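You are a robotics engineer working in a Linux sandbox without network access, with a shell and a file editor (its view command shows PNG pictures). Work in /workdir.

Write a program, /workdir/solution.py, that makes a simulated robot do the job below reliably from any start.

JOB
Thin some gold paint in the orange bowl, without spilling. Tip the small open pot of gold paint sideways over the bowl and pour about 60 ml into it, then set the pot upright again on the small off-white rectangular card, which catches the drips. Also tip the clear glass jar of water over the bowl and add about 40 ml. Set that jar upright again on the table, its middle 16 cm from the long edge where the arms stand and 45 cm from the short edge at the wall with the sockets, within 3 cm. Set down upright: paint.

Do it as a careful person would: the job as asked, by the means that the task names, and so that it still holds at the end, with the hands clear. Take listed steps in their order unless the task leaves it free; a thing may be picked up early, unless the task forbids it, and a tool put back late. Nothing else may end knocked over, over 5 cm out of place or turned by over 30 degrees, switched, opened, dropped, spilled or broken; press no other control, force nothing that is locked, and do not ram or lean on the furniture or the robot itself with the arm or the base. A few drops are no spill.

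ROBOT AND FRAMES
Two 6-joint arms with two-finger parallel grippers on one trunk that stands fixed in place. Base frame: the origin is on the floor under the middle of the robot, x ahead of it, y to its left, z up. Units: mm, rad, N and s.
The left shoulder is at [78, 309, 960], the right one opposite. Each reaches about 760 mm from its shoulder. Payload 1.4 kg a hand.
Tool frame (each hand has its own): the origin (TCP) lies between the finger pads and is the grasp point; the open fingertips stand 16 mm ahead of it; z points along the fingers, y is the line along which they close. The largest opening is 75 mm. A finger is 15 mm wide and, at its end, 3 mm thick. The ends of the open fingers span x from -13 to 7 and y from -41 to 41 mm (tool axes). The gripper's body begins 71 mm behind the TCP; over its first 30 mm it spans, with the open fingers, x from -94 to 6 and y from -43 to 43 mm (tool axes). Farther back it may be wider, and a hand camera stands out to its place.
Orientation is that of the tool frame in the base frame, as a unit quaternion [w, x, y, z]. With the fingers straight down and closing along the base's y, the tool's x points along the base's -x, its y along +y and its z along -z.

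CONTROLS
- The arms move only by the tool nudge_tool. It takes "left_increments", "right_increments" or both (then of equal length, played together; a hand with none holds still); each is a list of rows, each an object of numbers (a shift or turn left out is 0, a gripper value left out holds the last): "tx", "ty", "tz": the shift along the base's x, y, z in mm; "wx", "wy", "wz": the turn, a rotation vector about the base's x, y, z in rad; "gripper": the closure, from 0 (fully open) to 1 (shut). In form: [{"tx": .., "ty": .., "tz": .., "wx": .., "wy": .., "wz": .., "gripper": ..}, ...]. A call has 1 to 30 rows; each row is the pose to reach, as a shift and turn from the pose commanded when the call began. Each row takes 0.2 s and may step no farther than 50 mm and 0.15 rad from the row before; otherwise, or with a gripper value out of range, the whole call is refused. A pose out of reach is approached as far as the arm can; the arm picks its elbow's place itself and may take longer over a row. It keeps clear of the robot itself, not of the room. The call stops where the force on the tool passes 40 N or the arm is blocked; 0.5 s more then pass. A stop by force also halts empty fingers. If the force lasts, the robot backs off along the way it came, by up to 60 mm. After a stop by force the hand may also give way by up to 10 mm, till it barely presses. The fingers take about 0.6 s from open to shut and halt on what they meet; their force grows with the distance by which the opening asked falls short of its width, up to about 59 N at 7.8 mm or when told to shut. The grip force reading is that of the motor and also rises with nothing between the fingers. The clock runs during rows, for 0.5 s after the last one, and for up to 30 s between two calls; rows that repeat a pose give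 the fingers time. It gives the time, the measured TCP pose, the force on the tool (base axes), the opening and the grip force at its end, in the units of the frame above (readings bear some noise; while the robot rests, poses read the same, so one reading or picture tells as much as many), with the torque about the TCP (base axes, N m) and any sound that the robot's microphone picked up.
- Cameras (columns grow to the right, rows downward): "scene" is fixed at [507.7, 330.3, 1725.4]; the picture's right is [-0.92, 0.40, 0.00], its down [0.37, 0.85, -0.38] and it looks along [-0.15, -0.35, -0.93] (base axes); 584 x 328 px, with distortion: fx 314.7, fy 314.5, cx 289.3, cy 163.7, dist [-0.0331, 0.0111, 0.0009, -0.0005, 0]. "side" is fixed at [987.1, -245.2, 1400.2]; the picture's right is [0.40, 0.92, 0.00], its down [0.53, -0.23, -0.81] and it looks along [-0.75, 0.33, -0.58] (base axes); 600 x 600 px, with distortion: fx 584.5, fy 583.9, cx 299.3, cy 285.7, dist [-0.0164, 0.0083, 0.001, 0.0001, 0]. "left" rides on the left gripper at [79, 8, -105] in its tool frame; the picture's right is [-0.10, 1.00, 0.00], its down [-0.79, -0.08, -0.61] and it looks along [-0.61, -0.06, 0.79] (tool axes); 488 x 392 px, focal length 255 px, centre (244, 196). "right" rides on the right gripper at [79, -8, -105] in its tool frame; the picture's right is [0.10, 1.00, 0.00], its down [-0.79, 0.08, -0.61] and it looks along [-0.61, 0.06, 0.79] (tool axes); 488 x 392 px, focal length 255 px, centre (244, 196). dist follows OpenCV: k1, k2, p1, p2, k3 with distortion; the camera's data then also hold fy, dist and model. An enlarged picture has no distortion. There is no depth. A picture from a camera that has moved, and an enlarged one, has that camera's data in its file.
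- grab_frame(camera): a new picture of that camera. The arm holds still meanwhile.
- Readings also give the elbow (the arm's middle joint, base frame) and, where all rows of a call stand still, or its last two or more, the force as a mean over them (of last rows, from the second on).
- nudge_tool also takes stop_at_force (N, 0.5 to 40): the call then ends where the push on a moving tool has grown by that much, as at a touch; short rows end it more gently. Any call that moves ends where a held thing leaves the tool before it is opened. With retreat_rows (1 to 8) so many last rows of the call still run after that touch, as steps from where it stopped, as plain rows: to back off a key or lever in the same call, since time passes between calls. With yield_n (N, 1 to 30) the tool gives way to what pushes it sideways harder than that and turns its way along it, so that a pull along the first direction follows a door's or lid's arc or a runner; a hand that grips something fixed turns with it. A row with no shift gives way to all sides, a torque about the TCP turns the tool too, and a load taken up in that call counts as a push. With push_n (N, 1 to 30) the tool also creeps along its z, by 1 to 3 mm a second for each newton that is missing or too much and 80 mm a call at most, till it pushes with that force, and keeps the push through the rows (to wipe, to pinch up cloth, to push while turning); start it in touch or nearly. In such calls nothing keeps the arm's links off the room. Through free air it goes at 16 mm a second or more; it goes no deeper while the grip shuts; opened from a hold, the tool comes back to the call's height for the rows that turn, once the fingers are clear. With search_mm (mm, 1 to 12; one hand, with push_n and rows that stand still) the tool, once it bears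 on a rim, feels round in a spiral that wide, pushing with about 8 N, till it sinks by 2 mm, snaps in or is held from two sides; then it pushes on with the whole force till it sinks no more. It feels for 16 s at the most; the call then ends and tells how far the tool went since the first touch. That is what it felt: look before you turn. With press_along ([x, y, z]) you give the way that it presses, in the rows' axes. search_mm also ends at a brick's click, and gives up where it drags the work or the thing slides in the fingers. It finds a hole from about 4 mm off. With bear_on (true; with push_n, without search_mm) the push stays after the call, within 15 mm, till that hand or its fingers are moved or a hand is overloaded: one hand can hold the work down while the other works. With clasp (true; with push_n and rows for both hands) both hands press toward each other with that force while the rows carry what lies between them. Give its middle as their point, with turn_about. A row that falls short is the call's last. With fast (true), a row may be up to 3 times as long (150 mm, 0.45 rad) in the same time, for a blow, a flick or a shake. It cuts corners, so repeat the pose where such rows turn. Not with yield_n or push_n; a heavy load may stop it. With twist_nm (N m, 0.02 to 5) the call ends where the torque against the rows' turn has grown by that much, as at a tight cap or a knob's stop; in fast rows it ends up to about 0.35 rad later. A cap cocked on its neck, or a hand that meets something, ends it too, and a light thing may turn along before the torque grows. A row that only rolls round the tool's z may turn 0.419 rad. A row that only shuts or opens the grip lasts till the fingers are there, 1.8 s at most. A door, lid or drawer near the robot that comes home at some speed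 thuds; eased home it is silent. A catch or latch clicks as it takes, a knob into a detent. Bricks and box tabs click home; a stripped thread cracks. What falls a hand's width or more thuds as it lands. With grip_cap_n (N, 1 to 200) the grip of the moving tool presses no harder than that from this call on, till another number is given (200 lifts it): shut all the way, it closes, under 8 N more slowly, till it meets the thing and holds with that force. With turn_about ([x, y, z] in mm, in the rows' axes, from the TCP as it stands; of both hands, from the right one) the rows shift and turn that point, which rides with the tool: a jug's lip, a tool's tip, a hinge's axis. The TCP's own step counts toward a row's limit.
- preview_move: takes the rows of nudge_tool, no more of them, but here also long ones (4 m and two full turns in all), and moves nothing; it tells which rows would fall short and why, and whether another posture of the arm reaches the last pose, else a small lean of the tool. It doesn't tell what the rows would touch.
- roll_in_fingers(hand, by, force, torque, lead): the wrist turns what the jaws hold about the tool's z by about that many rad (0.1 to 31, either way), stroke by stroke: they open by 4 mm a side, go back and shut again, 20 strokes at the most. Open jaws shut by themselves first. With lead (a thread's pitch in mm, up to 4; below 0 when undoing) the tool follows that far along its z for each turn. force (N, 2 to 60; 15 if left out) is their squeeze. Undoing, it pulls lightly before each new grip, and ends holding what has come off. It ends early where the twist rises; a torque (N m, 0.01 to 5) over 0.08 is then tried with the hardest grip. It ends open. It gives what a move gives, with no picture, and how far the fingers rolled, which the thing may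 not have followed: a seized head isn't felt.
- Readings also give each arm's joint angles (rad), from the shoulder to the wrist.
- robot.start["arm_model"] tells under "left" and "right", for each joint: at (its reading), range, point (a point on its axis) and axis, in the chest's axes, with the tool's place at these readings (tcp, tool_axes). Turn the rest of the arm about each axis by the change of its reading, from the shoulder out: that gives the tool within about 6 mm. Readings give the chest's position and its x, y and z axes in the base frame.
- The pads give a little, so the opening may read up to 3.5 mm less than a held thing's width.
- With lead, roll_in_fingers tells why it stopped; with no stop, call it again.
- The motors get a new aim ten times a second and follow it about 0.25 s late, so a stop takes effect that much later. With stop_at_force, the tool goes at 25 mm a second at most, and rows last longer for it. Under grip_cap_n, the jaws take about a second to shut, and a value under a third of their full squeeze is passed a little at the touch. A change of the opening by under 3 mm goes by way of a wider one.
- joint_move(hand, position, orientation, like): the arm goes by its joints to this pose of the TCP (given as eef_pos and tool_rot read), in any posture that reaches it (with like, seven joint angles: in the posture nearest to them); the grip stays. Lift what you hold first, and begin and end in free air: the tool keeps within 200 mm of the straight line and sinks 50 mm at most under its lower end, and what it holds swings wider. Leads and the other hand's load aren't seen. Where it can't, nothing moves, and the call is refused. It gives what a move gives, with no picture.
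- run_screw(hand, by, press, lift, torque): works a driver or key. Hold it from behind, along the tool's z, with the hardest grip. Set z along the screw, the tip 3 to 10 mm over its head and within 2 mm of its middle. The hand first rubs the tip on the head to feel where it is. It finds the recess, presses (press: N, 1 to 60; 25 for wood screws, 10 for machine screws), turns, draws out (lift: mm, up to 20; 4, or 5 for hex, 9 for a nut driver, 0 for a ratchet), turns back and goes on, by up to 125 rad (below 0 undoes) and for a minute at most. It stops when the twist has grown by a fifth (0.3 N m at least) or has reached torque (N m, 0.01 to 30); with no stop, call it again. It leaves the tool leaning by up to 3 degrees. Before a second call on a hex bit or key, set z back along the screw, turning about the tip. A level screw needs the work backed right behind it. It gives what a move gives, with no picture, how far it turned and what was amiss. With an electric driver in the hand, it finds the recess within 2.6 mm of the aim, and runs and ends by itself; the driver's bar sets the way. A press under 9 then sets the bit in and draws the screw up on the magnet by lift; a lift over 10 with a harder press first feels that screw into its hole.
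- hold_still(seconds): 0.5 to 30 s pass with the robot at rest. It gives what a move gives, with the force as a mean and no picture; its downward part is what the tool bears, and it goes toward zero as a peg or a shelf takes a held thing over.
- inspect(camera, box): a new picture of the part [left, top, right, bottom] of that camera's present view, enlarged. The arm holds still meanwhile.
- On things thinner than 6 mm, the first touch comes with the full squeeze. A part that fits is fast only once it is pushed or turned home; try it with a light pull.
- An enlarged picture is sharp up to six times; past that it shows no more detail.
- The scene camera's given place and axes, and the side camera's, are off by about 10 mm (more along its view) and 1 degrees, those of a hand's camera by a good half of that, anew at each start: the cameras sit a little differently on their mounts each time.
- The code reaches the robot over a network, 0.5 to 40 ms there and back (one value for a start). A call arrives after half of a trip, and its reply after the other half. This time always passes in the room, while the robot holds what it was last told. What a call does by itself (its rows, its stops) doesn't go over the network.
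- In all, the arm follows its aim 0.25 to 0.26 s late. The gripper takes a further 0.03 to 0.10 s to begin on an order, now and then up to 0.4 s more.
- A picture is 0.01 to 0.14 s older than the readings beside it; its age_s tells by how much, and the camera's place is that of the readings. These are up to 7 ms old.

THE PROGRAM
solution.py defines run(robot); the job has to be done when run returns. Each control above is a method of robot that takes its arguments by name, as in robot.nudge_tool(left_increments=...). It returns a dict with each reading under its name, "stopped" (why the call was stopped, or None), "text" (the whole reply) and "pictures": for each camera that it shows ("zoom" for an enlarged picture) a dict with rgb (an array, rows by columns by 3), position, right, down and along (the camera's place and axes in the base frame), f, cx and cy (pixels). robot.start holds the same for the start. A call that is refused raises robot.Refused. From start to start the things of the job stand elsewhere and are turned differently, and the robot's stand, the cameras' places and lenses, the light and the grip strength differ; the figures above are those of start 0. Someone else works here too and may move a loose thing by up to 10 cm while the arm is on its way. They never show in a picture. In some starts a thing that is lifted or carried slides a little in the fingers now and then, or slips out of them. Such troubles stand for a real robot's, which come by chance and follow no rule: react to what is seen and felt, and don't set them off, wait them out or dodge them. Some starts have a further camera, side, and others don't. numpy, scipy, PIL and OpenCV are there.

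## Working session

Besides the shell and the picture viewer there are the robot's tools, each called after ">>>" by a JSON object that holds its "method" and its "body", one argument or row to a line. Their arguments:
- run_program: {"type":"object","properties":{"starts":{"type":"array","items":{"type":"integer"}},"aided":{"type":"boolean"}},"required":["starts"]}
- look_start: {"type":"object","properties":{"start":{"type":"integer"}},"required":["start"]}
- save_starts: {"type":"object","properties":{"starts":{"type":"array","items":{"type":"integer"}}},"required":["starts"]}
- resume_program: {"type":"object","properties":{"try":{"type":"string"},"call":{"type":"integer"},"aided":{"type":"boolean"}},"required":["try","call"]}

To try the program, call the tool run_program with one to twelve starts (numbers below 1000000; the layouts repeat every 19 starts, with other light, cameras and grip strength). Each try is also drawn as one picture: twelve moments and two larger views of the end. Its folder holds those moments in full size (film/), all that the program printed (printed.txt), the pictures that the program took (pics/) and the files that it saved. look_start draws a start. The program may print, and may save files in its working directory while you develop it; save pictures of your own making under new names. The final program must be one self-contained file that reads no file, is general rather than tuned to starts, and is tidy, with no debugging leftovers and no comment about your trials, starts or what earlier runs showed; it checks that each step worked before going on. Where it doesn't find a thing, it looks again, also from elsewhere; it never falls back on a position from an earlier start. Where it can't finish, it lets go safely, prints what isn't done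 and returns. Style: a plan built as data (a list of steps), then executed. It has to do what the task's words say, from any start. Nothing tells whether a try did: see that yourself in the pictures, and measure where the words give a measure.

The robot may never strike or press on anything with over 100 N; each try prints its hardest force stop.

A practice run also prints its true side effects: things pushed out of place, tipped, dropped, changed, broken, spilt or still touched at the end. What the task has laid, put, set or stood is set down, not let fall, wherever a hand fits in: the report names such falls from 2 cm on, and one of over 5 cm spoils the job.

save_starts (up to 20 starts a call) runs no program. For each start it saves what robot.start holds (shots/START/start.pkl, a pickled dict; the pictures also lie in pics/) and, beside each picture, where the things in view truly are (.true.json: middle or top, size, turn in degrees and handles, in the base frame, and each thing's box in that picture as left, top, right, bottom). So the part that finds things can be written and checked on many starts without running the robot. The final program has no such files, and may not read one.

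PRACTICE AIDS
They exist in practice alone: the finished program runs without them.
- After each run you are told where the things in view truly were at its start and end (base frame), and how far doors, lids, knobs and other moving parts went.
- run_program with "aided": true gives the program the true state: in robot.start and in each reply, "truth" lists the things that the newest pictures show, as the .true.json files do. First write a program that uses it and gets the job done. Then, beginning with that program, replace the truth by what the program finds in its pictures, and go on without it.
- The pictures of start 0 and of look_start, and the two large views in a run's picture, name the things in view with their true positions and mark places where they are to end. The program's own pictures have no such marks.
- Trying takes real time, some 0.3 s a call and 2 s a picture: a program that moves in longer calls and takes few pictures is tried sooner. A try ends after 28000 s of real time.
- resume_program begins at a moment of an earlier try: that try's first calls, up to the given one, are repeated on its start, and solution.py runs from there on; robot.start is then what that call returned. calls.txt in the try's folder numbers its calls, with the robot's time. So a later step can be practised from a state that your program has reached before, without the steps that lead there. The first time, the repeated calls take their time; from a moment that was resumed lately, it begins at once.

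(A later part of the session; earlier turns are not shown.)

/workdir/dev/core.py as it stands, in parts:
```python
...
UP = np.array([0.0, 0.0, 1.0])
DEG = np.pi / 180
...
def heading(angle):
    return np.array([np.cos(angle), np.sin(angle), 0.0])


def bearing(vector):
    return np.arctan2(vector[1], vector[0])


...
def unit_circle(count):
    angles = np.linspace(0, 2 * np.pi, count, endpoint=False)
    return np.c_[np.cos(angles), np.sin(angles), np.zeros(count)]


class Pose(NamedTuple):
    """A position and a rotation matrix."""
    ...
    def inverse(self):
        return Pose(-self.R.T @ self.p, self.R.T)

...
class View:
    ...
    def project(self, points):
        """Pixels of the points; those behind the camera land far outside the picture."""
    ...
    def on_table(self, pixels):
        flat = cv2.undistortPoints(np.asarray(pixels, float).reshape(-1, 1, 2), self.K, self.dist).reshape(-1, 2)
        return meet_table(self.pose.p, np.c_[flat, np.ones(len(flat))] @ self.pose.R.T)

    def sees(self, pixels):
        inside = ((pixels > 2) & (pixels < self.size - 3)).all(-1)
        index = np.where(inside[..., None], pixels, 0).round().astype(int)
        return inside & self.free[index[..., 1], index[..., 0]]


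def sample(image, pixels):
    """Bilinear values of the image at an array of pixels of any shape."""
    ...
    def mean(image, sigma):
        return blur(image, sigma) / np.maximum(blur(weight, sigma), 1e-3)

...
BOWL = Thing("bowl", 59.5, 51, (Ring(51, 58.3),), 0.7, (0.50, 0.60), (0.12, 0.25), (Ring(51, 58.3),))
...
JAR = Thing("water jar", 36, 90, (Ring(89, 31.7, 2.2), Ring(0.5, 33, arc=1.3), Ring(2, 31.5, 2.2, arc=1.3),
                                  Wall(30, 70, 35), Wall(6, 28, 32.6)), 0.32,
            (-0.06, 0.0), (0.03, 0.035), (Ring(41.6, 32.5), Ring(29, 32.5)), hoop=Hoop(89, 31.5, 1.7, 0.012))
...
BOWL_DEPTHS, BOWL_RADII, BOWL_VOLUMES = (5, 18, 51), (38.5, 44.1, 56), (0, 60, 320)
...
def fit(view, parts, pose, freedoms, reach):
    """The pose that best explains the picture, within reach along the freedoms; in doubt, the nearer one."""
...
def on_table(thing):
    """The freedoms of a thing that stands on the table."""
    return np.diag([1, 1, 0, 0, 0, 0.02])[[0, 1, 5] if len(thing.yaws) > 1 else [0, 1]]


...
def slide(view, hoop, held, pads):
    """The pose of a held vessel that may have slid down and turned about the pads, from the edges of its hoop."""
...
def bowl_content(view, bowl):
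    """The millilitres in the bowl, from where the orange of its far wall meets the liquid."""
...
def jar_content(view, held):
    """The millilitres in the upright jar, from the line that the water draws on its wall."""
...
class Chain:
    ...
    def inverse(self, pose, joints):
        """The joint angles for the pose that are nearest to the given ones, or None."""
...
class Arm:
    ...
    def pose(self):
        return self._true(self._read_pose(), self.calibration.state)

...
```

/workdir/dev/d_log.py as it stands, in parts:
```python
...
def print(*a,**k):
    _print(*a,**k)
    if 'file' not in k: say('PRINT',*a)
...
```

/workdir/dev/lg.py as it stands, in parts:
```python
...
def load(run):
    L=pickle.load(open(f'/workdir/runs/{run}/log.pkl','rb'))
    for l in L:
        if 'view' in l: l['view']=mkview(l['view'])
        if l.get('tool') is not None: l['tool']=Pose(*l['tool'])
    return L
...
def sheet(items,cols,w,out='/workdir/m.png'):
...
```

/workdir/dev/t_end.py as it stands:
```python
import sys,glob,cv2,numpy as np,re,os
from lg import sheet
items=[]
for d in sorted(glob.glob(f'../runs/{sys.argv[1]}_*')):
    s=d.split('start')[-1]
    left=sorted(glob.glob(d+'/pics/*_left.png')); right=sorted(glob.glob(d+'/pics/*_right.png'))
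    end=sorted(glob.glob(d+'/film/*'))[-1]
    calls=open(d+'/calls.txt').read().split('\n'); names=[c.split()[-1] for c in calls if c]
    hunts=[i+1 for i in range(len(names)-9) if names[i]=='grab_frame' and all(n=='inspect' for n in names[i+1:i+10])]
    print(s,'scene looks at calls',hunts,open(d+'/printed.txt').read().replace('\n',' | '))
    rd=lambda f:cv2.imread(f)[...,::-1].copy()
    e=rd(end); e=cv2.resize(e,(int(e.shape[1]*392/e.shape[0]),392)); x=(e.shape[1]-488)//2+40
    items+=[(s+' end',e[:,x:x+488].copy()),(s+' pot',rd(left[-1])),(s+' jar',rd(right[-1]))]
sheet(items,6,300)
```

View /workdir/m.png

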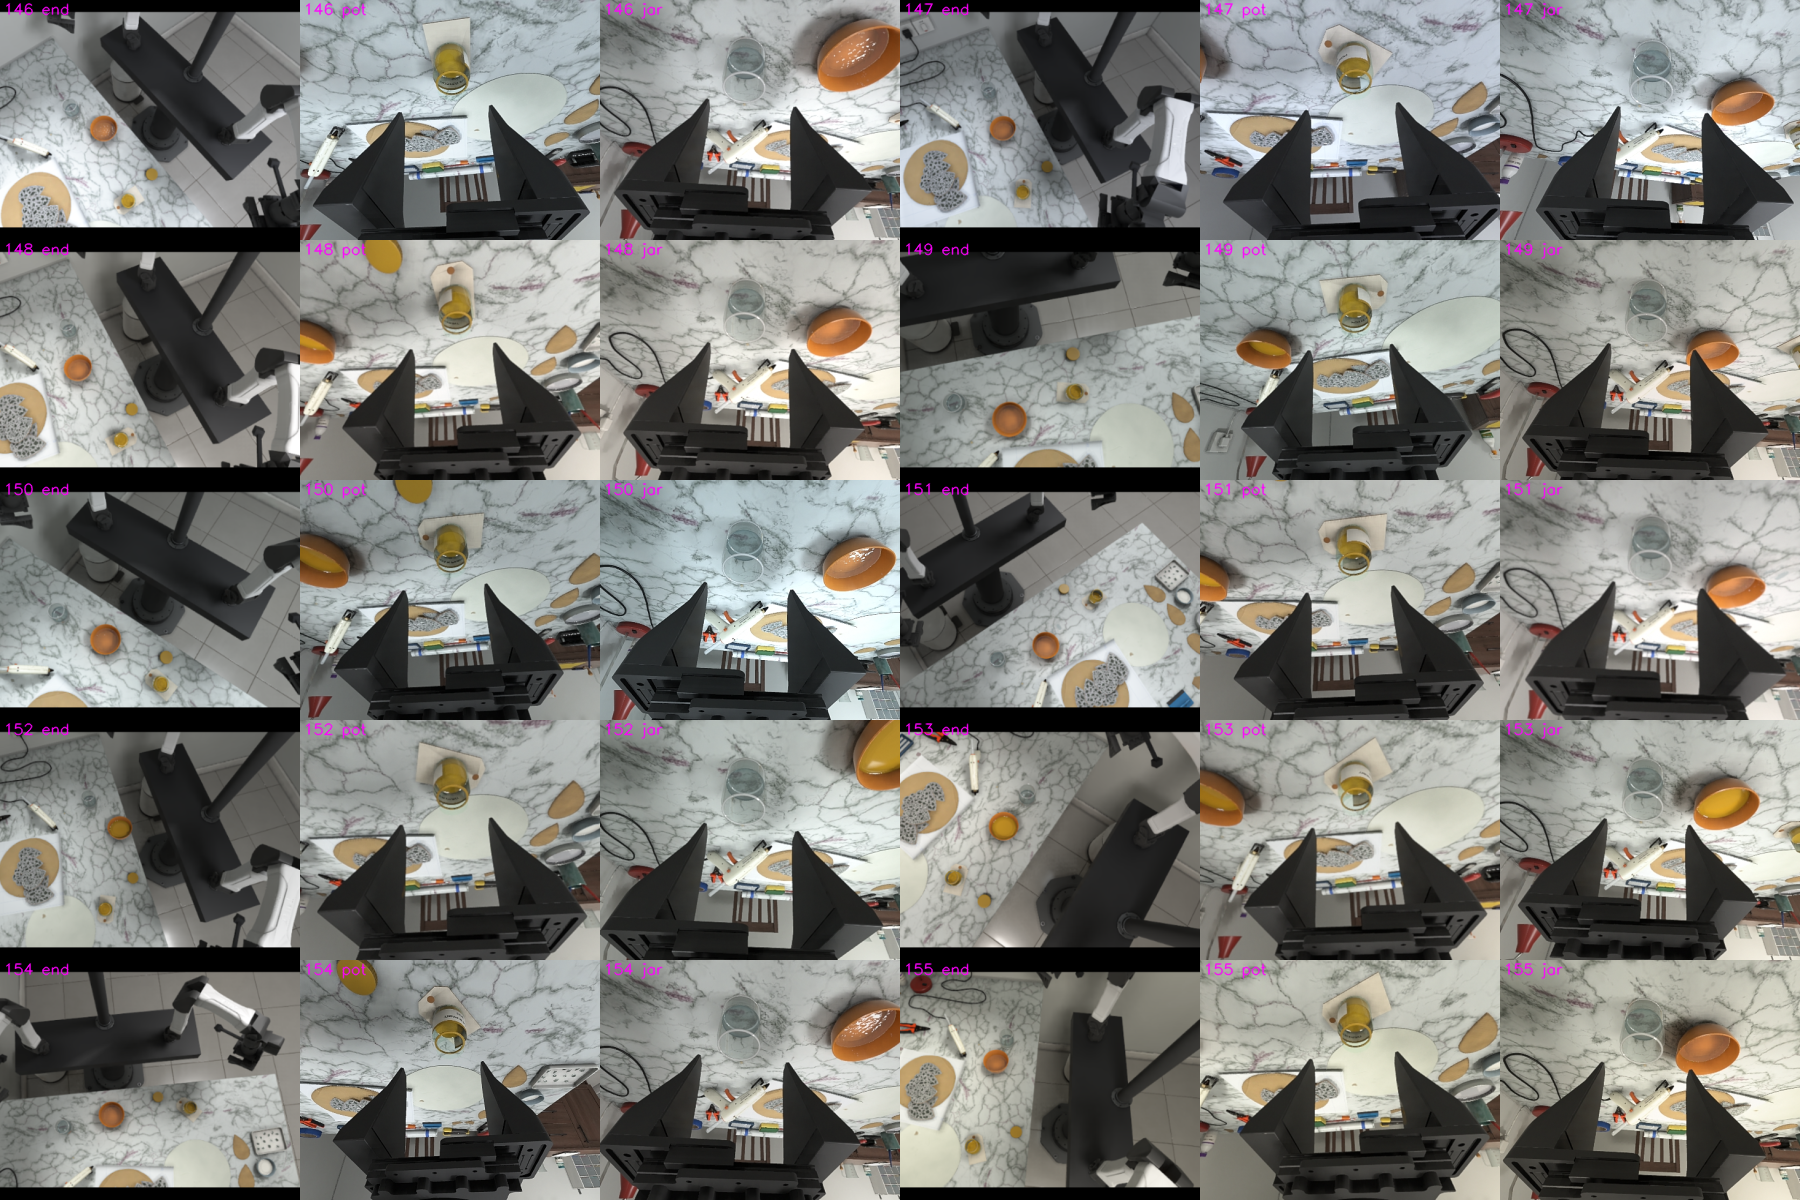

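```bash
cd /workdir/dev; cat > t_app.py <<'EOF'
from lg import *
import sys,glob,re
items=[]
for f in sorted(sum([glob.glob(f'../runs/{a}_*') for a in sys.argv[1:]],[])):
    run=f.split('/')[-1]; L=load(run)
    J=[i for i,l in enumerate(L) if l['side']=='right' and l['load'] and l['tag']!='rim' and 'gauge' in l['tag']]
    if len(J)<2 or run=='018_start46': continue
    w=[]
    for i in (J[0],J[-1]):
        l=L[i]; r=L[i+1]; h0=Pose(*r['load'][1]); h=slide(r['view'],JAR.hoop,h0,h0.inverse().p); w.append(jar_content(l['view'],l['tool']@h))
    P=[l for l in L if l['side']=='left' and l['load'] and l['tag']!='rim' and 'gauge' in l['tag']][-1]
    c=bowl_content(P['view'],fit(P['view'],BOWL.parts,Pose(*P['places']['bowl']),on_table(BOWL),6).pose)
    C=[l for l in L[J[-1]:] if l['tag']!='rim' and l['tag']!='top' and 'bowl' in l['places']]
    def vis(l): return l['view'].sees(l['view'].project(l['places']['bowl'][0]+22*UP+40*unit_circle(12))).mean()+0.001*l['view'].pose.p[2]
    l=max(C,key=vis); v=l['view']; px=v.project(l['places']['bowl'][0]+30*UP).astype(int); x0,y0=np.clip(px-(75,55),0,(488-150,392-110))
    items.append((w[0]-w[1],f'{run[2:3]}/{run[9:]} p{c:.0f} w{w[0]-w[1]:.0f}',v.rgb[y0:y0+110,x0:x0+150].copy()))
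items.sort(key=lambda t:t[0])
sheet([t[1:] for t in items],6,260)
EOF
python3 t_app.py 017 018 019 020 021
```

```text
(no output)
```

View /workdir/m.png

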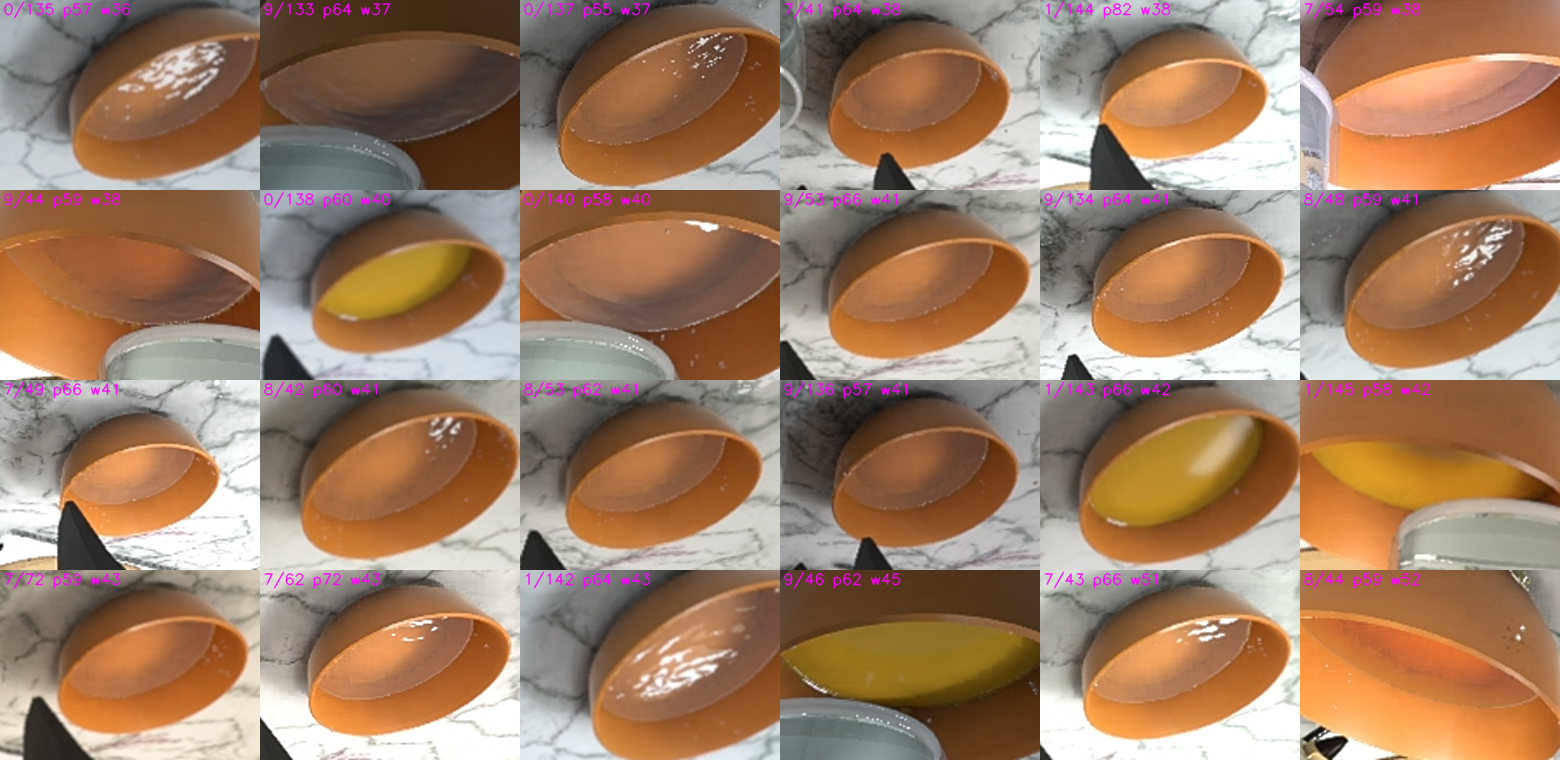

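```bash
cd /workdir/dev; cat > t_app2.py <<'EOF'
from lg import *
import sys
items=[]
for run in sys.argv[1:]:
    L=load(run)
    A=[l for l in L if l['side']=='left' and l['load'] and l['tag']!='rim' and 'gauge' in l['tag']][-1]
    J=[i for i,l in enumerate(L) if l['side']=='right' and l['load'] and l['tag']!='rim' and 'gauge' in l['tag']][-1]
    C=[l for l in L[J:] if l['tag']!='rim' and l['tag']!='top' and 'bowl' in l['places']]
    def vis(l): return l['view'].sees(l['view'].project(l['places']['bowl'][0]+22*UP+40*unit_circle(12))).mean()+0.001*l['view'].pose.p[2]
    for tag,l in (('paint',A),('both',max(C,key=vis))):
        v=l['view']; b=fit(v,BOWL.parts,Pose(*l['places']['bowl']),on_table(BOWL),12).pose
        heights=np.arange(51,5,-0.125); radii=np.interp(heights,BOWL_DEPTHS,BOWL_RADII)
        around=np.array([heading(bearing(b.p-v.pose.p)+t) for t in np.linspace(-50,50,110)*DEG])
        im=sample(v.rgb,v.project(b.p+radii[:,None,None]*around+heights[:,None,None]*UP)).copy()
        for h in (18,24.4): im[int((51-h)*8),::4]=(0,0,255)
        items.append((f'{run[9:]} {tag}',im))
sheet(items,14,110)
EOF
python3 t_app2.py 020_start138 021_start143 019_start46 019_start53 019_start134 019_start136 021_start142
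```

```text
(no output)
```

View /workdir/m.png

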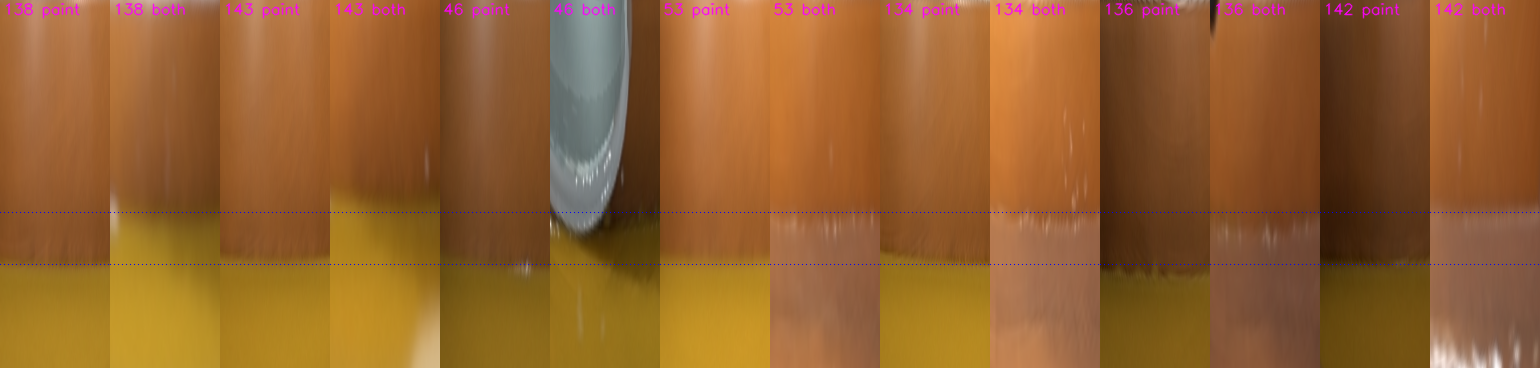

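>>> {"method": "run_program", "body": {
  "starts": [156,157,158,159,160,161,162,163,164]
}}

```text
start 156: the program ran to its end; ended at 306 s after 138 calls; force stops 0; side effects: none; picture: runs/023_start156/film.png
truly, at the start (base frame, mm): poster paint jar middle [394.0, 49.0, 793.0], turned 51.0 degrees; bead bowl middle [472.0, -87.0, 775.0], turned 14.0 degrees; cardboard gift tag middle [505.0, 191.0, 751.0], turned 114.0 degrees; rinsing jar middle [367.0, -307.0, 795.0], turned -168.0 degrees; craft table front top [445.0, 20.0, 750.0], turned -90.0 degrees; lid middle [380.0, 170.0, 757.0], turned -90.0 degrees
truly, at the end (base frame, mm): poster paint jar middle [506.0, 190.0, 795.0], turned 86.0 degrees; bead bowl middle [472.0, -87.0, 775.0], turned 14.0 degrees; cardboard gift tag middle [505.0, 191.0, 751.0], turned 114.0 degrees; rinsing jar middle [479.0, -276.0, 795.0], turned -125.0 degrees; craft table front top [445.0, 20.0, 750.0], turned -90.0 degrees
truly, parts that move: socket switch turns from 0 (shut) to 16 (open) degrees: 0 at the start, 0 to 0 on the way, 0 at the end; glue gun trigger turns from 0 (shut) to 16 (open) degrees: -0 at the start, -0 to -0 on the way, -0 at the end; glue gun stand turns from 0 (shut) to 135 (open) degrees: -0 at the start, -0 to -0 on the way, -0 at the end; glue gun switch slides from 0 (shut) to 9 (open) mm: -0 at the start, -0 to -0 on the way, -0 at the end
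The level shows about 53 ml poured from the paint pot.
The level shows about 34 ml poured from the water jar.
Done.

start 157: the program ran to its end; ended at 255 s after 111 calls; force stops 0; side effects: none; picture: runs/023_start157/film.png
truly, at the start (base frame, mm): poster paint jar middle [450.0, 100.0, 793.0], turned -90.0 degrees; bead bowl middle [433.0, -28.0, 775.0], turned -59.0 degrees; cardboard gift tag middle [438.0, 299.0, 751.0], turned 66.0 degrees; rinsing jar middle [357.0, -315.0, 795.0], turned 80.0 degrees; craft table front top [395.0, 70.0, 750.0], turned -90.0 degrees; lid middle [330.0, 220.0, 757.0], turned -90.0 degrees; glue gun stand middle [643.0, -143.0, 766.0], turned to -0.0 degrees (shut 0.0, open 135.0); glue gun middle [681.0, -204.0, 778.0], turned 124.0 degrees
truly, at the end (base frame, mm): poster paint jar middle [439.0, 300.0, 795.0], turned -40.0 degrees; bead bowl middle [433.0, -28.0, 775.0], turned -59.0 degrees; cardboard gift tag middle [438.0, 299.0, 751.0], turned 66.0 degrees; rinsing jar middle [432.0, -232.0, 795.0], turned 142.0 degrees; craft table front top [395.0, 70.0, 750.0], turned -90.0 degrees; lid middle [330.0, 220.0, 757.0], turned -90.0 degrees; socket switch middle [602.0, -658.0, 920.0], turned to 0.0 degrees (shut 0.0, open 16.0)
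truly, parts that move: glue gun stand turns from 0 (shut) to 135 (open) degrees: -0 at the start, -0 to -0 on the way, -0 at the end; socket switch turns from 0 (shut) to 16 (open) degrees: 0 at the start, 0 to 0 on the way, 0 at the end; glue gun switch slides from 0 (shut) to 9 (open) mm: -0 at the start, -0 to -0 on the way, -0 at the end; glue gun trigger turns from 0 (shut) to 16 (open) degrees: -0 at the start, -0 to -0 on the way, -0 at the end
The level shows about 54 ml poured from the paint pot.
The level shows about 32 ml poured from the water jar.
Done.

start 158: the program ran to its end; ended at 252 s after 112 calls; force stops 0; side effects: none; picture: runs/023_start158/film.png
truly, at the start (base frame, mm): poster paint jar middle [517.0, 79.0, 793.0], turned 90.0 degrees; bead bowl middle [487.0, -78.0, 775.0], turned 52.0 degrees; cardboard gift tag middle [467.0, 225.0, 751.0], turned -46.0 degrees; rinsing jar middle [358.0, -275.0, 795.0], turned 144.0 degrees; craft table front top [395.0, 70.0, 750.0], turned -90.0 degrees; lid middle [330.0, 220.0, 757.0], turned -90.0 degrees; glue gun stand middle [643.0, -143.0, 766.0], turned to -0.0 degrees (shut 0.0, open 135.0); loaded glue stick middle [703.0, -237.0, 868.0], turned 124.0 degrees; plain cardboard petal middle [604.0, 575.0, 751.0], turned -76.0 degrees; glue gun middle [681.0, -204.0, 778.0], turned 124.0 degrees
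truly, at the end (base frame, mm): poster paint jar middle [467.0, 224.0, 795.0], turned 121.0 degrees; bead bowl middle [487.0, -78.0, 775.0], turned 52.0 degrees; cardboard gift tag middle [467.0, 225.0, 751.0], turned -46.0 degrees; rinsing jar middle [431.0, -234.0, 795.0], turned 117.0 degrees; craft table front top [395.0, 70.0, 750.0], turned -90.0 degrees; socket switch middle [602.0, -658.0, 920.0], turned to 0.0 degrees (shut 0.0, open 16.0); lid middle [330.0, 220.0, 757.0], turned -90.0 degrees
truly, parts that move: glue gun stand turns from 0 (shut) to 135 (open) degrees: -0 at the start, -0 to -0 on the way, -0 at the end; socket switch turns from 0 (shut) to 16 (open) degrees: 0 at the start, 0 to 0 on the way, 0 at the end; glue gun switch slides from 0 (shut) to 9 (open) mm: -0 at the start, -0 to -0 on the way, -0 at the end; glue gun trigger turns from 0 (shut) to 16 (open) degrees: -0 at the start, -0 to -0 on the way, -0 at the end
The level shows about 62 ml poured from the paint pot.
The level shows about 40 ml poured from the water jar.
Done.

start 159: the program ran to its end; ended at 258 s after 112 calls; force stops 0; side effects: none; picture: runs/023_start159/film.png
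truly, at the start (base frame, mm): poster paint jar middle [512.0, -27.0, 793.0], turned 156.0 degrees; bead bowl middle [351.0, -91.0, 775.0], turned -26.0 degrees; cardboard gift tag middle [467.0, 205.0, 751.0], turned -101.0 degrees; rinsing jar middle [334.0, -357.0, 795.0], turned 54.0 degrees; craft table front top [395.0, 20.0, 750.0], turned -90.0 degrees; lid middle [330.0, 170.0, 757.0], turned -90.0 degrees; glue gun switch middle [675.0, -278.0, 839.0], slid to -0.0 (shut 0.0, open 9.0); plain cardboard petal middle [604.0, 525.0, 751.0], turned -76.0 degrees; glue gun stand middle [643.0, -193.0, 766.0], turned to -0.0 degrees (shut 0.0, open 135.0); loaded glue stick middle [703.0, -287.0, 868.0], turned 124.0 degrees; mirror piece middle [557.0, 650.0, 755.0], turned -44.0 degrees; glue gun middle [681.0, -254.0, 778.0], turned 124.0 degrees; glue gun trigger middle [689.0, -267.0, 794.0], turned to -0.0 degrees (shut 0.0, open 16.0)
truly, at the end (base frame, mm): poster paint jar middle [468.0, 205.0, 795.0], turned -180.0 degrees; bead bowl middle [351.0, -91.0, 775.0], turned -26.0 degrees; cardboard gift tag middle [467.0, 205.0, 751.0], turned -101.0 degrees; rinsing jar middle [431.0, -283.0, 795.0], turned 124.0 degrees; craft table front top [395.0, 20.0, 750.0], turned -90.0 degrees; socket switch middle [602.0, -708.0, 920.0], turned to 0.0 degrees (shut 0.0, open 16.0); lid middle [330.0, 170.0, 757.0], turned -90.0 degrees; mirror piece middle [557.0, 650.0, 755.0], turned -44.0 degrees
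truly, parts that move: glue gun switch slides from 0 (shut) to 9 (open) mm: -0 at the start, -0 to -0 on the way, -0 at the end; glue gun stand turns from 0 (shut) to 135 (open) degrees: -0 at the start, -0 to -0 on the way, -0 at the end; glue gun trigger turns from 0 (shut) to 16 (open) degrees: -0 at the start, -0 to -0 on the way, -0 at the end; socket switch turns from 0 (shut) to 16 (open) degrees: 0 at the start, 0 to 0 on the way, 0 at the end
The level shows about 60 ml poured from the paint pot.
The level shows about 41 ml poured from the water jar.
Done.

start 160: the program ran to its end; ended at 250 s after 111 calls; force stops 0; side effects: none; picture: runs/023_start160/film.png
truly, at the start (base frame, mm): poster paint jar middle [471.0, 97.0, 793.0], turned -179.0 degrees; bead bowl middle [325.0, -58.0, 775.0], turned -77.0 degrees; cardboard gift tag middle [448.0, 259.0, 751.0], turned 61.0 degrees; rinsing jar middle [329.0, -213.0, 795.0], turned 155.0 degrees; craft table front top [395.0, 70.0, 750.0], turned -90.0 degrees; lid middle [330.0, 220.0, 757.0], turned -90.0 degrees; glue gun stand middle [643.0, -143.0, 766.0], turned to -0.0 degrees (shut 0.0, open 135.0); loaded glue stick middle [703.0, -237.0, 868.0], turned 124.0 degrees; glue gun middle [681.0, -204.0, 778.0], turned 124.0 degrees; plain cardboard petal middle [604.0, 575.0, 751.0], turned -76.0 degrees; glue gun trigger middle [689.0, -217.0, 794.0], turned to -0.0 degrees (shut 0.0, open 16.0)
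truly, at the end (base frame, mm): poster paint jar middle [448.0, 260.0, 795.0], turned -157.0 degrees; bead bowl middle [325.0, -58.0, 775.0], turned -77.0 degrees; cardboard gift tag middle [448.0, 259.0, 751.0], turned 61.0 degrees; rinsing jar middle [435.0, -233.0, 795.0], turned 115.0 degrees; craft table front top [395.0, 70.0, 750.0], turned -90.0 degrees; lid middle [330.0, 220.0, 757.0], turned -90.0 degrees; socket switch middle [602.0, -658.0, 920.0], turned to 0.0 degrees (shut 0.0, open 16.0)
truly, parts that move: glue gun stand turns from 0 (shut) to 135 (open) degrees: -0 at the start, -0 to -0 on the way, -0 at the end; glue gun trigger turns from 0 (shut) to 16 (open) degrees: -0 at the start, -0 to -0 on the way, -0 at the end; socket switch turns from 0 (shut) to 16 (open) degrees: 0 at the start, 0 to 0 on the way, 0 at the end; glue gun switch slides from 0 (shut) to 9 (open) mm: -0 at the start, -0 to -0 on the way, -0 at the end
The level shows about 62 ml poured from the paint pot.
The level shows about 44 ml poured from the water jar.
Done.

start 161: the program ran to its end; ended at 260 s after 112 calls; force stops 0; side effects: none; picture: runs/023_start161/film.png
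truly, at the start (base frame, mm): poster paint jar middle [614.0, 76.0, 793.0], turned 120.0 degrees; bead bowl middle [469.0, -35.0, 775.0], turned -104.0 degrees; cardboard gift tag middle [573.0, 246.0, 751.0], turned 39.0 degrees; rinsing jar middle [450.0, -288.0, 795.0], turned -113.0 degrees; craft table front top [495.0, 70.0, 750.0], turned -90.0 degrees; lid middle [430.0, 220.0, 757.0], turned -90.0 degrees
truly, at the end (base frame, mm): poster paint jar middle [575.0, 245.0, 795.0], turned 136.0 degrees; bead bowl middle [469.0, -35.0, 775.0], turned -104.0 degrees; cardboard gift tag middle [573.0, 246.0, 751.0], turned 39.0 degrees; rinsing jar middle [533.0, -231.0, 795.0], turned -105.0 degrees; craft table front top [495.0, 70.0, 750.0], turned -90.0 degrees; lid middle [430.0, 220.0, 757.0], turned -90.0 degrees
truly, parts that move: socket switch turns from 0 (shut) to 16 (open) degrees: 0 at the start, 0 to 0 on the way, 0 at the end; glue gun trigger turns from 0 (shut) to 16 (open) degrees: -0 at the start, -0 to -0 on the way, -0 at the end; glue gun stand turns from 0 (shut) to 135 (open) degrees: -0 at the start, -0 to -0 on the way, -0 at the end; glue gun switch slides from 0 (shut) to 9 (open) mm: -0 at the start, -0 to -0 on the way, -0 at the end
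The level shows about 55 ml poured from the paint pot.
The level shows about 43 ml poured from the water jar.
Done.

start 162: the program ran to its end; ended at 287 s after 131 calls; force stops 0; side effects: none; picture: runs/023_start162/film.png
truly, at the start (base frame, mm): poster paint jar middle [490.0, 86.0, 793.0], turned -13.0 degrees; bead bowl middle [455.0, -57.0, 775.0], turned 94.0 degrees; cardboard gift tag middle [523.0, 226.0, 751.0], turned 65.0 degrees; rinsing jar middle [415.0, -302.0, 795.0], turned 11.0 degrees; craft table front top [445.0, 70.0, 750.0], turned -90.0 degrees; lid middle [380.0, 220.0, 757.0], turned -90.0 degrees
truly, at the end (base frame, mm): poster paint jar middle [521.0, 223.0, 795.0], turned 4.0 degrees; bead bowl middle [455.0, -57.0, 775.0], turned 94.0 degrees; cardboard gift tag middle [523.0, 226.0, 751.0], turned 65.0 degrees; rinsing jar middle [479.0, -237.0, 795.0], turned 2.0 degrees; craft table front top [445.0, 70.0, 750.0], turned -90.0 degrees; lid middle [380.0, 220.0, 757.0], turned -90.0 degrees; socket switch middle [652.0, -658.0, 920.0], turned to 0.0 degrees (shut 0.0, open 16.0)
truly, parts that move: socket switch turns from 0 (shut) to 16 (open) degrees: 0 at the start, 0 to 0 on the way, 0 at the end; glue gun trigger turns from 0 (shut) to 16 (open) degrees: -0 at the start, -0 to -0 on the way, -0 at the end; glue gun stand turns from 0 (shut) to 135 (open) degrees: -0 at the start, -0 to -0 on the way, -0 at the end; glue gun switch slides from 0 (shut) to 9 (open) mm: -0 at the start, -0 to -0 on the way, -0 at the end
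Trouble in the step 'pick up the paint pot': the left arm stopped short: stopped in row 8 (left hand): the held thing left the tool; the commanded pose is now the measured one.
The level shows about 62 ml poured from the paint pot.
The level shows about 43 ml poured from the water jar.
Done.

start 163: the program ran to its end; ended at 258 s after 112 calls; force stops 0; side effects: none; picture: runs/023_start163/film.png
truly, at the start (base frame, mm): poster paint jar middle [434.0, 92.0, 793.0], turned -142.0 degrees; bead bowl middle [482.0, -56.0, 775.0], turned 152.0 degrees; cardboard gift tag middle [429.0, 326.0, 751.0], turned -114.0 degrees; rinsing jar middle [326.0, -276.0, 795.0], turned -68.0 degrees; craft table front top [395.0, 70.0, 750.0], turned -90.0 degrees; lid middle [330.0, 220.0, 757.0], turned -90.0 degrees; glue gun stand middle [643.0, -143.0, 766.0], turned to -0.0 degrees (shut 0.0, open 135.0); loaded glue stick middle [703.0, -237.0, 868.0], turned 124.0 degrees
truly, at the end (base frame, mm): poster paint jar middle [430.0, 326.0, 795.0], turned -101.0 degrees; bead bowl middle [482.0, -56.0, 775.0], turned 152.0 degrees; cardboard gift tag middle [429.0, 326.0, 751.0], turned -114.0 degrees; rinsing jar middle [434.0, -235.0, 795.0], turned -112.0 degrees; craft table front top [395.0, 70.0, 750.0], turned -90.0 degrees; lid middle [330.0, 220.0, 757.0], turned -90.0 degrees; socket switch middle [602.0, -658.0, 920.0], turned to 0.0 degrees (shut 0.0, open 16.0)
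truly, parts that move: glue gun stand turns from 0 (shut) to 135 (open) degrees: -0 at the start, -0 to -0 on the way, -0 at the end; socket switch turns from 0 (shut) to 16 (open) degrees: 0 at the start, 0 to 0 on the way, 0 at the end; glue gun switch slides from 0 (shut) to 9 (open) mm: -0 at the start, -0 to -0 on the way, -0 at the end; glue gun trigger turns from 0 (shut) to 16 (open) degrees: -0 at the start, -0 to -0 on the way, -0 at the end
The level shows about 68 ml poured from the paint pot.
The level shows about 46 ml poured from the water jar.
Done.

start 164: the program ran to its end; ended at 262 s after 111 calls; force stops 0; side effects: none; picture: runs/023_start164/film.png
truly, at the start (base frame, mm): poster paint jar middle [497.0, 146.0, 793.0], turned 43.0 degrees; bead bowl middle [499.0, 17.0, 775.0], turned 103.0 degrees; cardboard gift tag middle [388.0, 380.0, 751.0], turned -124.0 degrees; rinsing jar middle [359.0, -168.0, 795.0], turned -95.0 degrees; craft table front top [395.0, 120.0, 750.0], turned -90.0 degrees; lid middle [330.0, 270.0, 757.0], turned -90.0 degrees
truly, at the end (base frame, mm): poster paint jar middle [390.0, 378.0, 795.0], turned 140.0 degrees; bead bowl middle [499.0, 17.0, 775.0], turned 103.0 degrees; cardboard gift tag middle [388.0, 380.0, 751.0], turned -124.0 degrees; rinsing jar middle [432.0, -183.0, 795.0], turned -126.0 degrees; craft table front top [395.0, 120.0, 750.0], turned -90.0 degrees; lid middle [330.0, 270.0, 757.0], turned -90.0 degrees; socket switch middle [602.0, -608.0, 920.0], turned to 0.0 degrees (shut 0.0, open 16.0)
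truly, parts that move: socket switch turns from 0 (shut) to 16 (open) degrees: 0 at the start, 0 to 0 on the way, 0 at the end; glue gun stand turns from 0 (shut) to 135 (open) degrees: -0 at the start, -0 to -0 on the way, -0 at the end; glue gun trigger turns from 0 (shut) to 16 (open) degrees: -0 at the start, -0 to -0 on the way, -0 at the end; glue gun switch slides from 0 (shut) to 9 (open) mm: -0 at the start, -0 to -0 on the way, -0 at the end
The level shows about 53 ml poured from the paint pot.
The level shows about 39 ml poured from the water jar.
Done.
```

```bash
cd /workdir/dev; python3 t_end.py 023; cp ../m.png ../m1.png; ls ../runs/023_start157/pics | tail -32 | grep png | tr '\n' ' '; cat ../runs/023_start157/pics/$(ls ../runs/023_start157/pics | grep right.json | tail -1); tail -42 ../runs/023_start157/calls.txt | tr '\n' ';'
```

```text
156 scene looks at calls [3] The level shows about 53 ml poured from the paint pot. | The level shows about 34 ml poured from the water jar. | Done. | 
157 scene looks at calls [3] The level shows about 54 ml poured from the paint pot. | The level shows about 32 ml poured from the water jar. | Done. | 
158 scene looks at calls [3] The level shows about 62 ml poured from the paint pot. | The level shows about 40 ml poured from the water jar. | Done. | 
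159 scene looks at calls [3] The level shows about 60 ml poured from the paint pot. | The level shows about 41 ml poured from the water jar. | Done. | 
160 scene looks at calls [3] The level shows about 62 ml poured from the paint pot. | The level shows about 44 ml poured from the water jar. | Done. | 
161 scene looks at calls [3] The level shows about 55 ml poured from the paint pot. | The level shows about 43 ml poured from the water jar. | Done. | 
162 scene looks at calls [3] Trouble in the step 'pick up the paint pot': the left arm stopped short: stopped in row 8 (left hand): the held thing left the tool; the commanded pose is now the measured one. | The level shows about 62 ml poured from the paint pot. | The level shows about 43 ml poured from the water jar. | Done. | 
163 scene looks at calls [3] The level shows about 68 ml poured from the paint pot. | The level shows about 46 ml poured from the water jar. | Done. | 
164 scene looks at calls [3] The level shows about 53 ml poured from the paint pot. | The level shows about 39 ml poured from the water jar. | Done. | 
092_right.png 094_right.png 096_right.png 100_right.png 101_zoom.png 104_right.png 105_zoom.png 106_right.png 107_zoom.png 111_right.png 112_zoom.png 122_right.png 123_zoom.png 125_right.png 126_zoom.png 134_right.png {"position": [260.2, -253.4, 1015.7], "right": [-0.1867, 0.9821, -0.0269], "down": [0.5667, 0.13, 0.8136], "along": [0.8025, 0.1367, -0.5807], "f": 255.0, "cx": 244.0, "cy": 196.0, "age_s": 0.021}70 173.1 s nudge_tool;71 173.1 s grab_frame;72 179.7 s nudge_tool;73 179.7 s grab_frame;74 183.8 s nudge_tool;75 183.8 s grab_frame;76 187.4 s nudge_tool;77 187.4 s grab_frame;78 191.4 s nudge_tool;79 192.7 s nudge_tool;80 192.7 s grab_frame;81 194.3 s inspect;82 195.8 s nudge_tool;83 197.9 s nudge_tool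;84 197.9 s grab_frame;85 199.8 s inspect;86 200.0 s grab_frame;87 201.9 s inspect;88 206.8 s nudge_tool;89 210.3 s nudge_tool;90 210.3 s grab_frame;91 211.8 s inspect;92 213.8 s nudge_tool;93 215.8 s nudge_tool;94 218.2 s hold_still;95 220.2 s nudge_tool;96 222.7 s hold_still;97 225.7 s nudge_tool;98 229.2 s hold_still;99 229.2 s grab_frame;100 231.1 s inspect;101 235.8 s nudge_tool;102 235.8 s grab_frame;103 237.5 s inspect;104 239.3 s nudge_tool;105 240.7 s nudge_tool;106 242.0 s nudge_tool;107 243.3 s nudge_tool;108 246.1 s nudge_tool;109 249.5 s nudge_tool;110 249.6 s grab_frame;111 255.2 s nudge_tool;
```

View /workdir/m1.png

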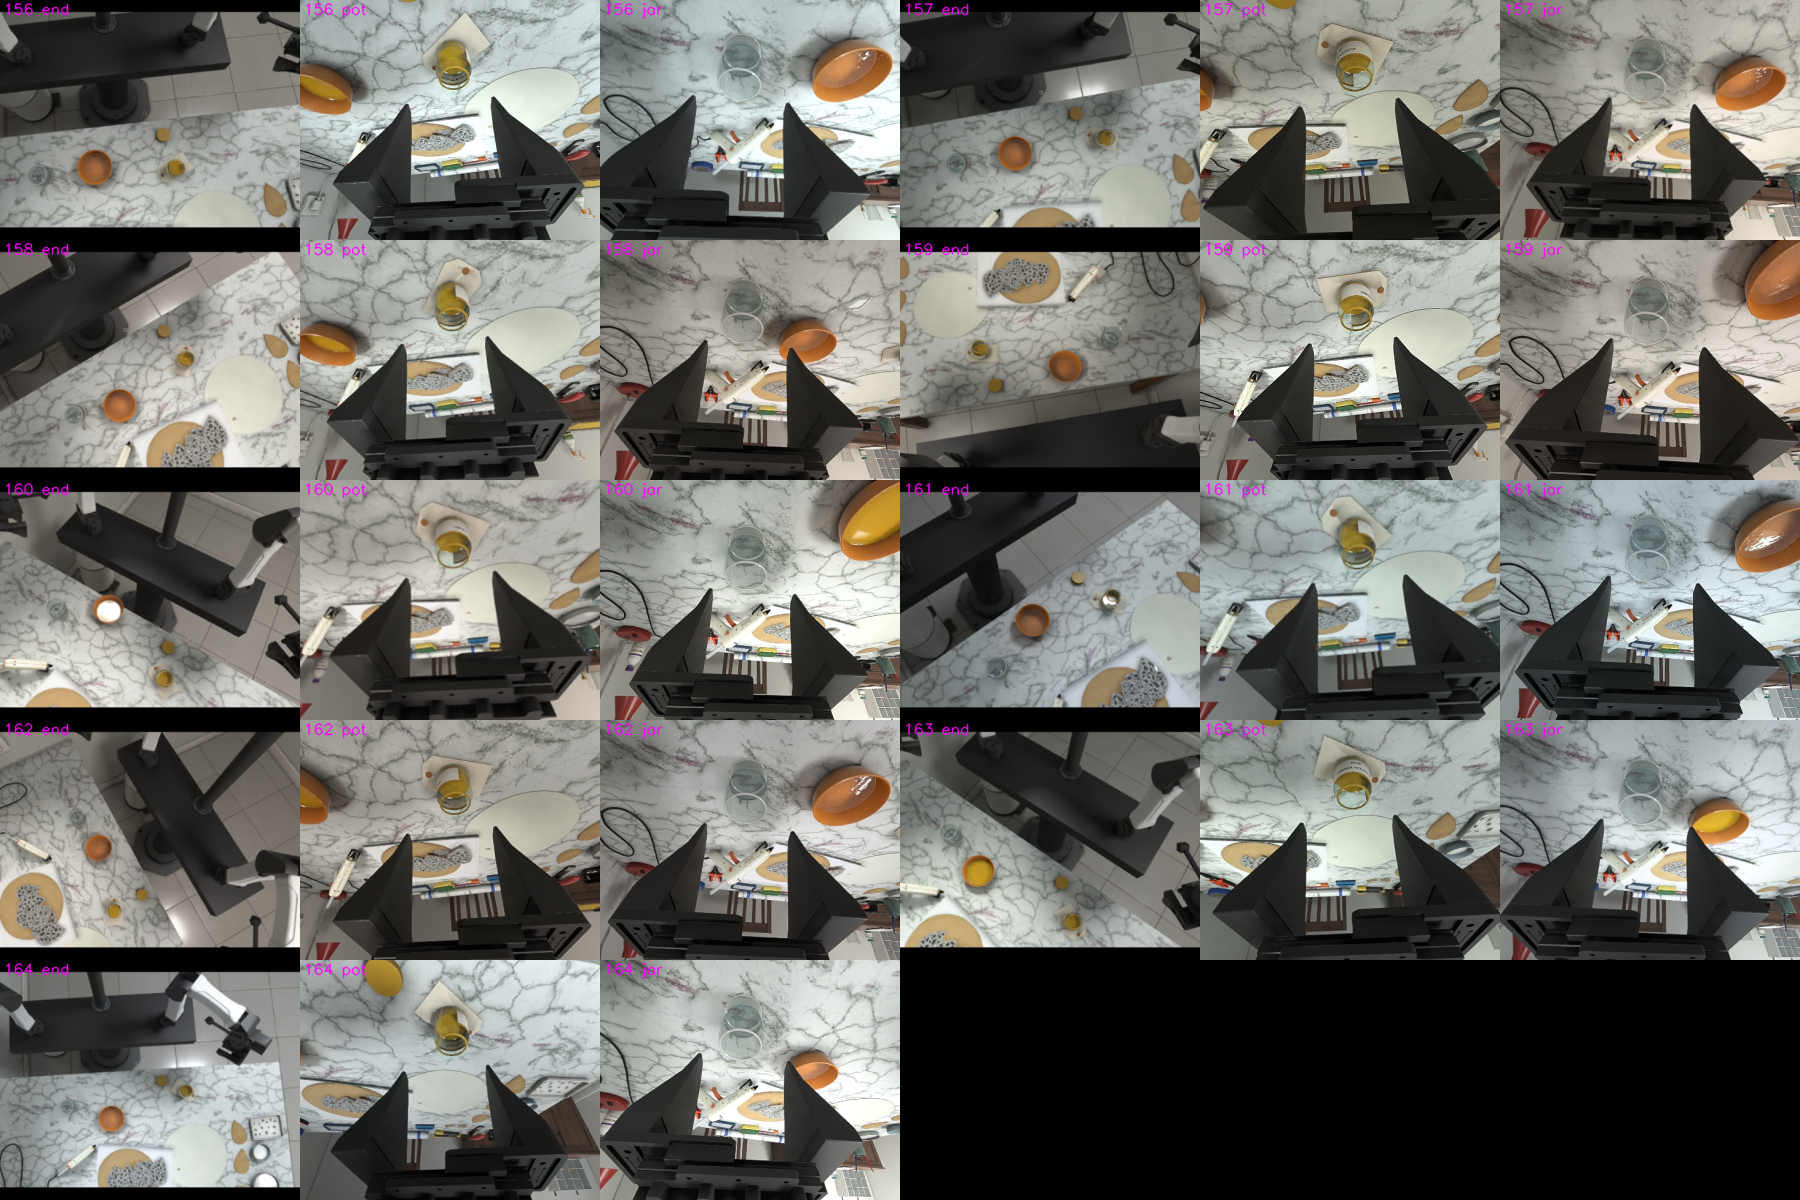

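```bash
cd /workdir/dev; cat > t_z2.py <<'EOF'
import glob,cv2,numpy as np
from lg import sheet
rd=lambda f:cv2.imread(f)[...,::-1].copy()
items=[]
d='../runs/023_start158'; R=sorted(glob.glob(d+'/pics/*_right.png'))
items.append(('158 last',rd(R[-1])[30:230,288:488]))
items.append(('158 prev',rd(R[-2])[0:200,288:488]))
e=rd(sorted(glob.glob(d+'/film/*'))[-1]); print(e.shape)
items.append(('158 end',e[int(e.shape[0]*.45):,int(e.shape[1]*.22):int(e.shape[1]*.53)].copy()))
e=rd(sorted(glob.glob(d+'/film/*'))[2]); items.append(('158 before',e[int(e.shape[0]*.45):,int(e.shape[1]*.22):int(e.shape[1]*.53)].copy()))
for s in ('023_start157','023_start156','023_start163','023_start158'):
    R=sorted(glob.glob(f'../runs/{s}/pics/*_right.png')); print(s,[r[-13:-10] for r in R[-9:]])
    k=-5 
    for f in (R[k] if s!='023_start156' else R[-7],R[-3]): items.append((s[9:]+' '+f[-13:-10],rd(f)[15:215,150:350]))
sheet(items,4,440)
EOF
python3 t_z2.py; awk '{printf "%s:%s ",$1,substr($4,1,4)}' ../runs/023_start156/calls.txt
```

```text
(400, 640, 3)
023_start157 ['094', '096', '100', '104', '106', '111', '122', '125', '134']
023_start156 ['108', '113', '123', '128', '138', '143', '153', '157', '165']
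023_start163 ['096', '098', '102', '106', '108', '113', '123', '127', '136']
023_start158 ['096', '098', '101', '106', '108', '113', '123', '127', '136']
1:nudg 2:nudg 3:grab 4:insp 5:insp 6:insp 7:insp 8:insp 9:insp 10:insp 11:insp 12:insp 13:grab 14:nudg 15:grab 16:nudg 17:grab 18:nudg 19:nudg 20:nudg 21:grab 22:nudg 23:grab 24:nudg 25:grab 26:nudg 27:grab 28:nudg 29:grab 30:nudg 31:nudg 32:grab 33:insp 34:nudg 35:nudg 36:grab 37:insp 38:nudg 39:grab 40:insp 41:nudg 42:nudg 43:grab 44:insp 45:nudg 46:nudg 47:hold 48:nudg 49:hold 50:nudg 51:hold 52:nudg 53:grab 54:insp 55:nudg 56:grab 57:insp 58:nudg 59:grab 60:insp 61:nudg 62:nudg 63:nudg 64:nudg 65:nudg 66:nudg 67:grab 68:nudg 69:nudg 70:grab 71:nudg 72:grab 73:nudg 74:grab 75:nudg 76:grab 77:nudg 78:grab 79:nudg 80:nudg 81:grab 82:insp 83:nudg 84:nudg 85:grab 86:insp 87:grab 88:insp 89:nudg 90:nudg 91:grab 92:insp 93:nudg 94:nudg 95:hold 96:nudg 97:hold 98:nudg 99:hold 100:grab 101:insp 102:nudg 103:nudg 104:grab 105:insp 106:nudg 107:nudg 108:hold 109:nudg 110:hold 111:nudg 112:hold 113:grab 114:insp 115:nudg 116:nudg 117:grab 118:insp 119:nudg 120:nudg 121:hold 122:nudg 123:hold 124:nudg 125:hold 126:grab 127:insp 128:nudg 129:grab 130:insp 131:nudg 132:nudg 133:nudg 134:nudg 135:nudg 136:nudg 137:grab 138:nudg 
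```

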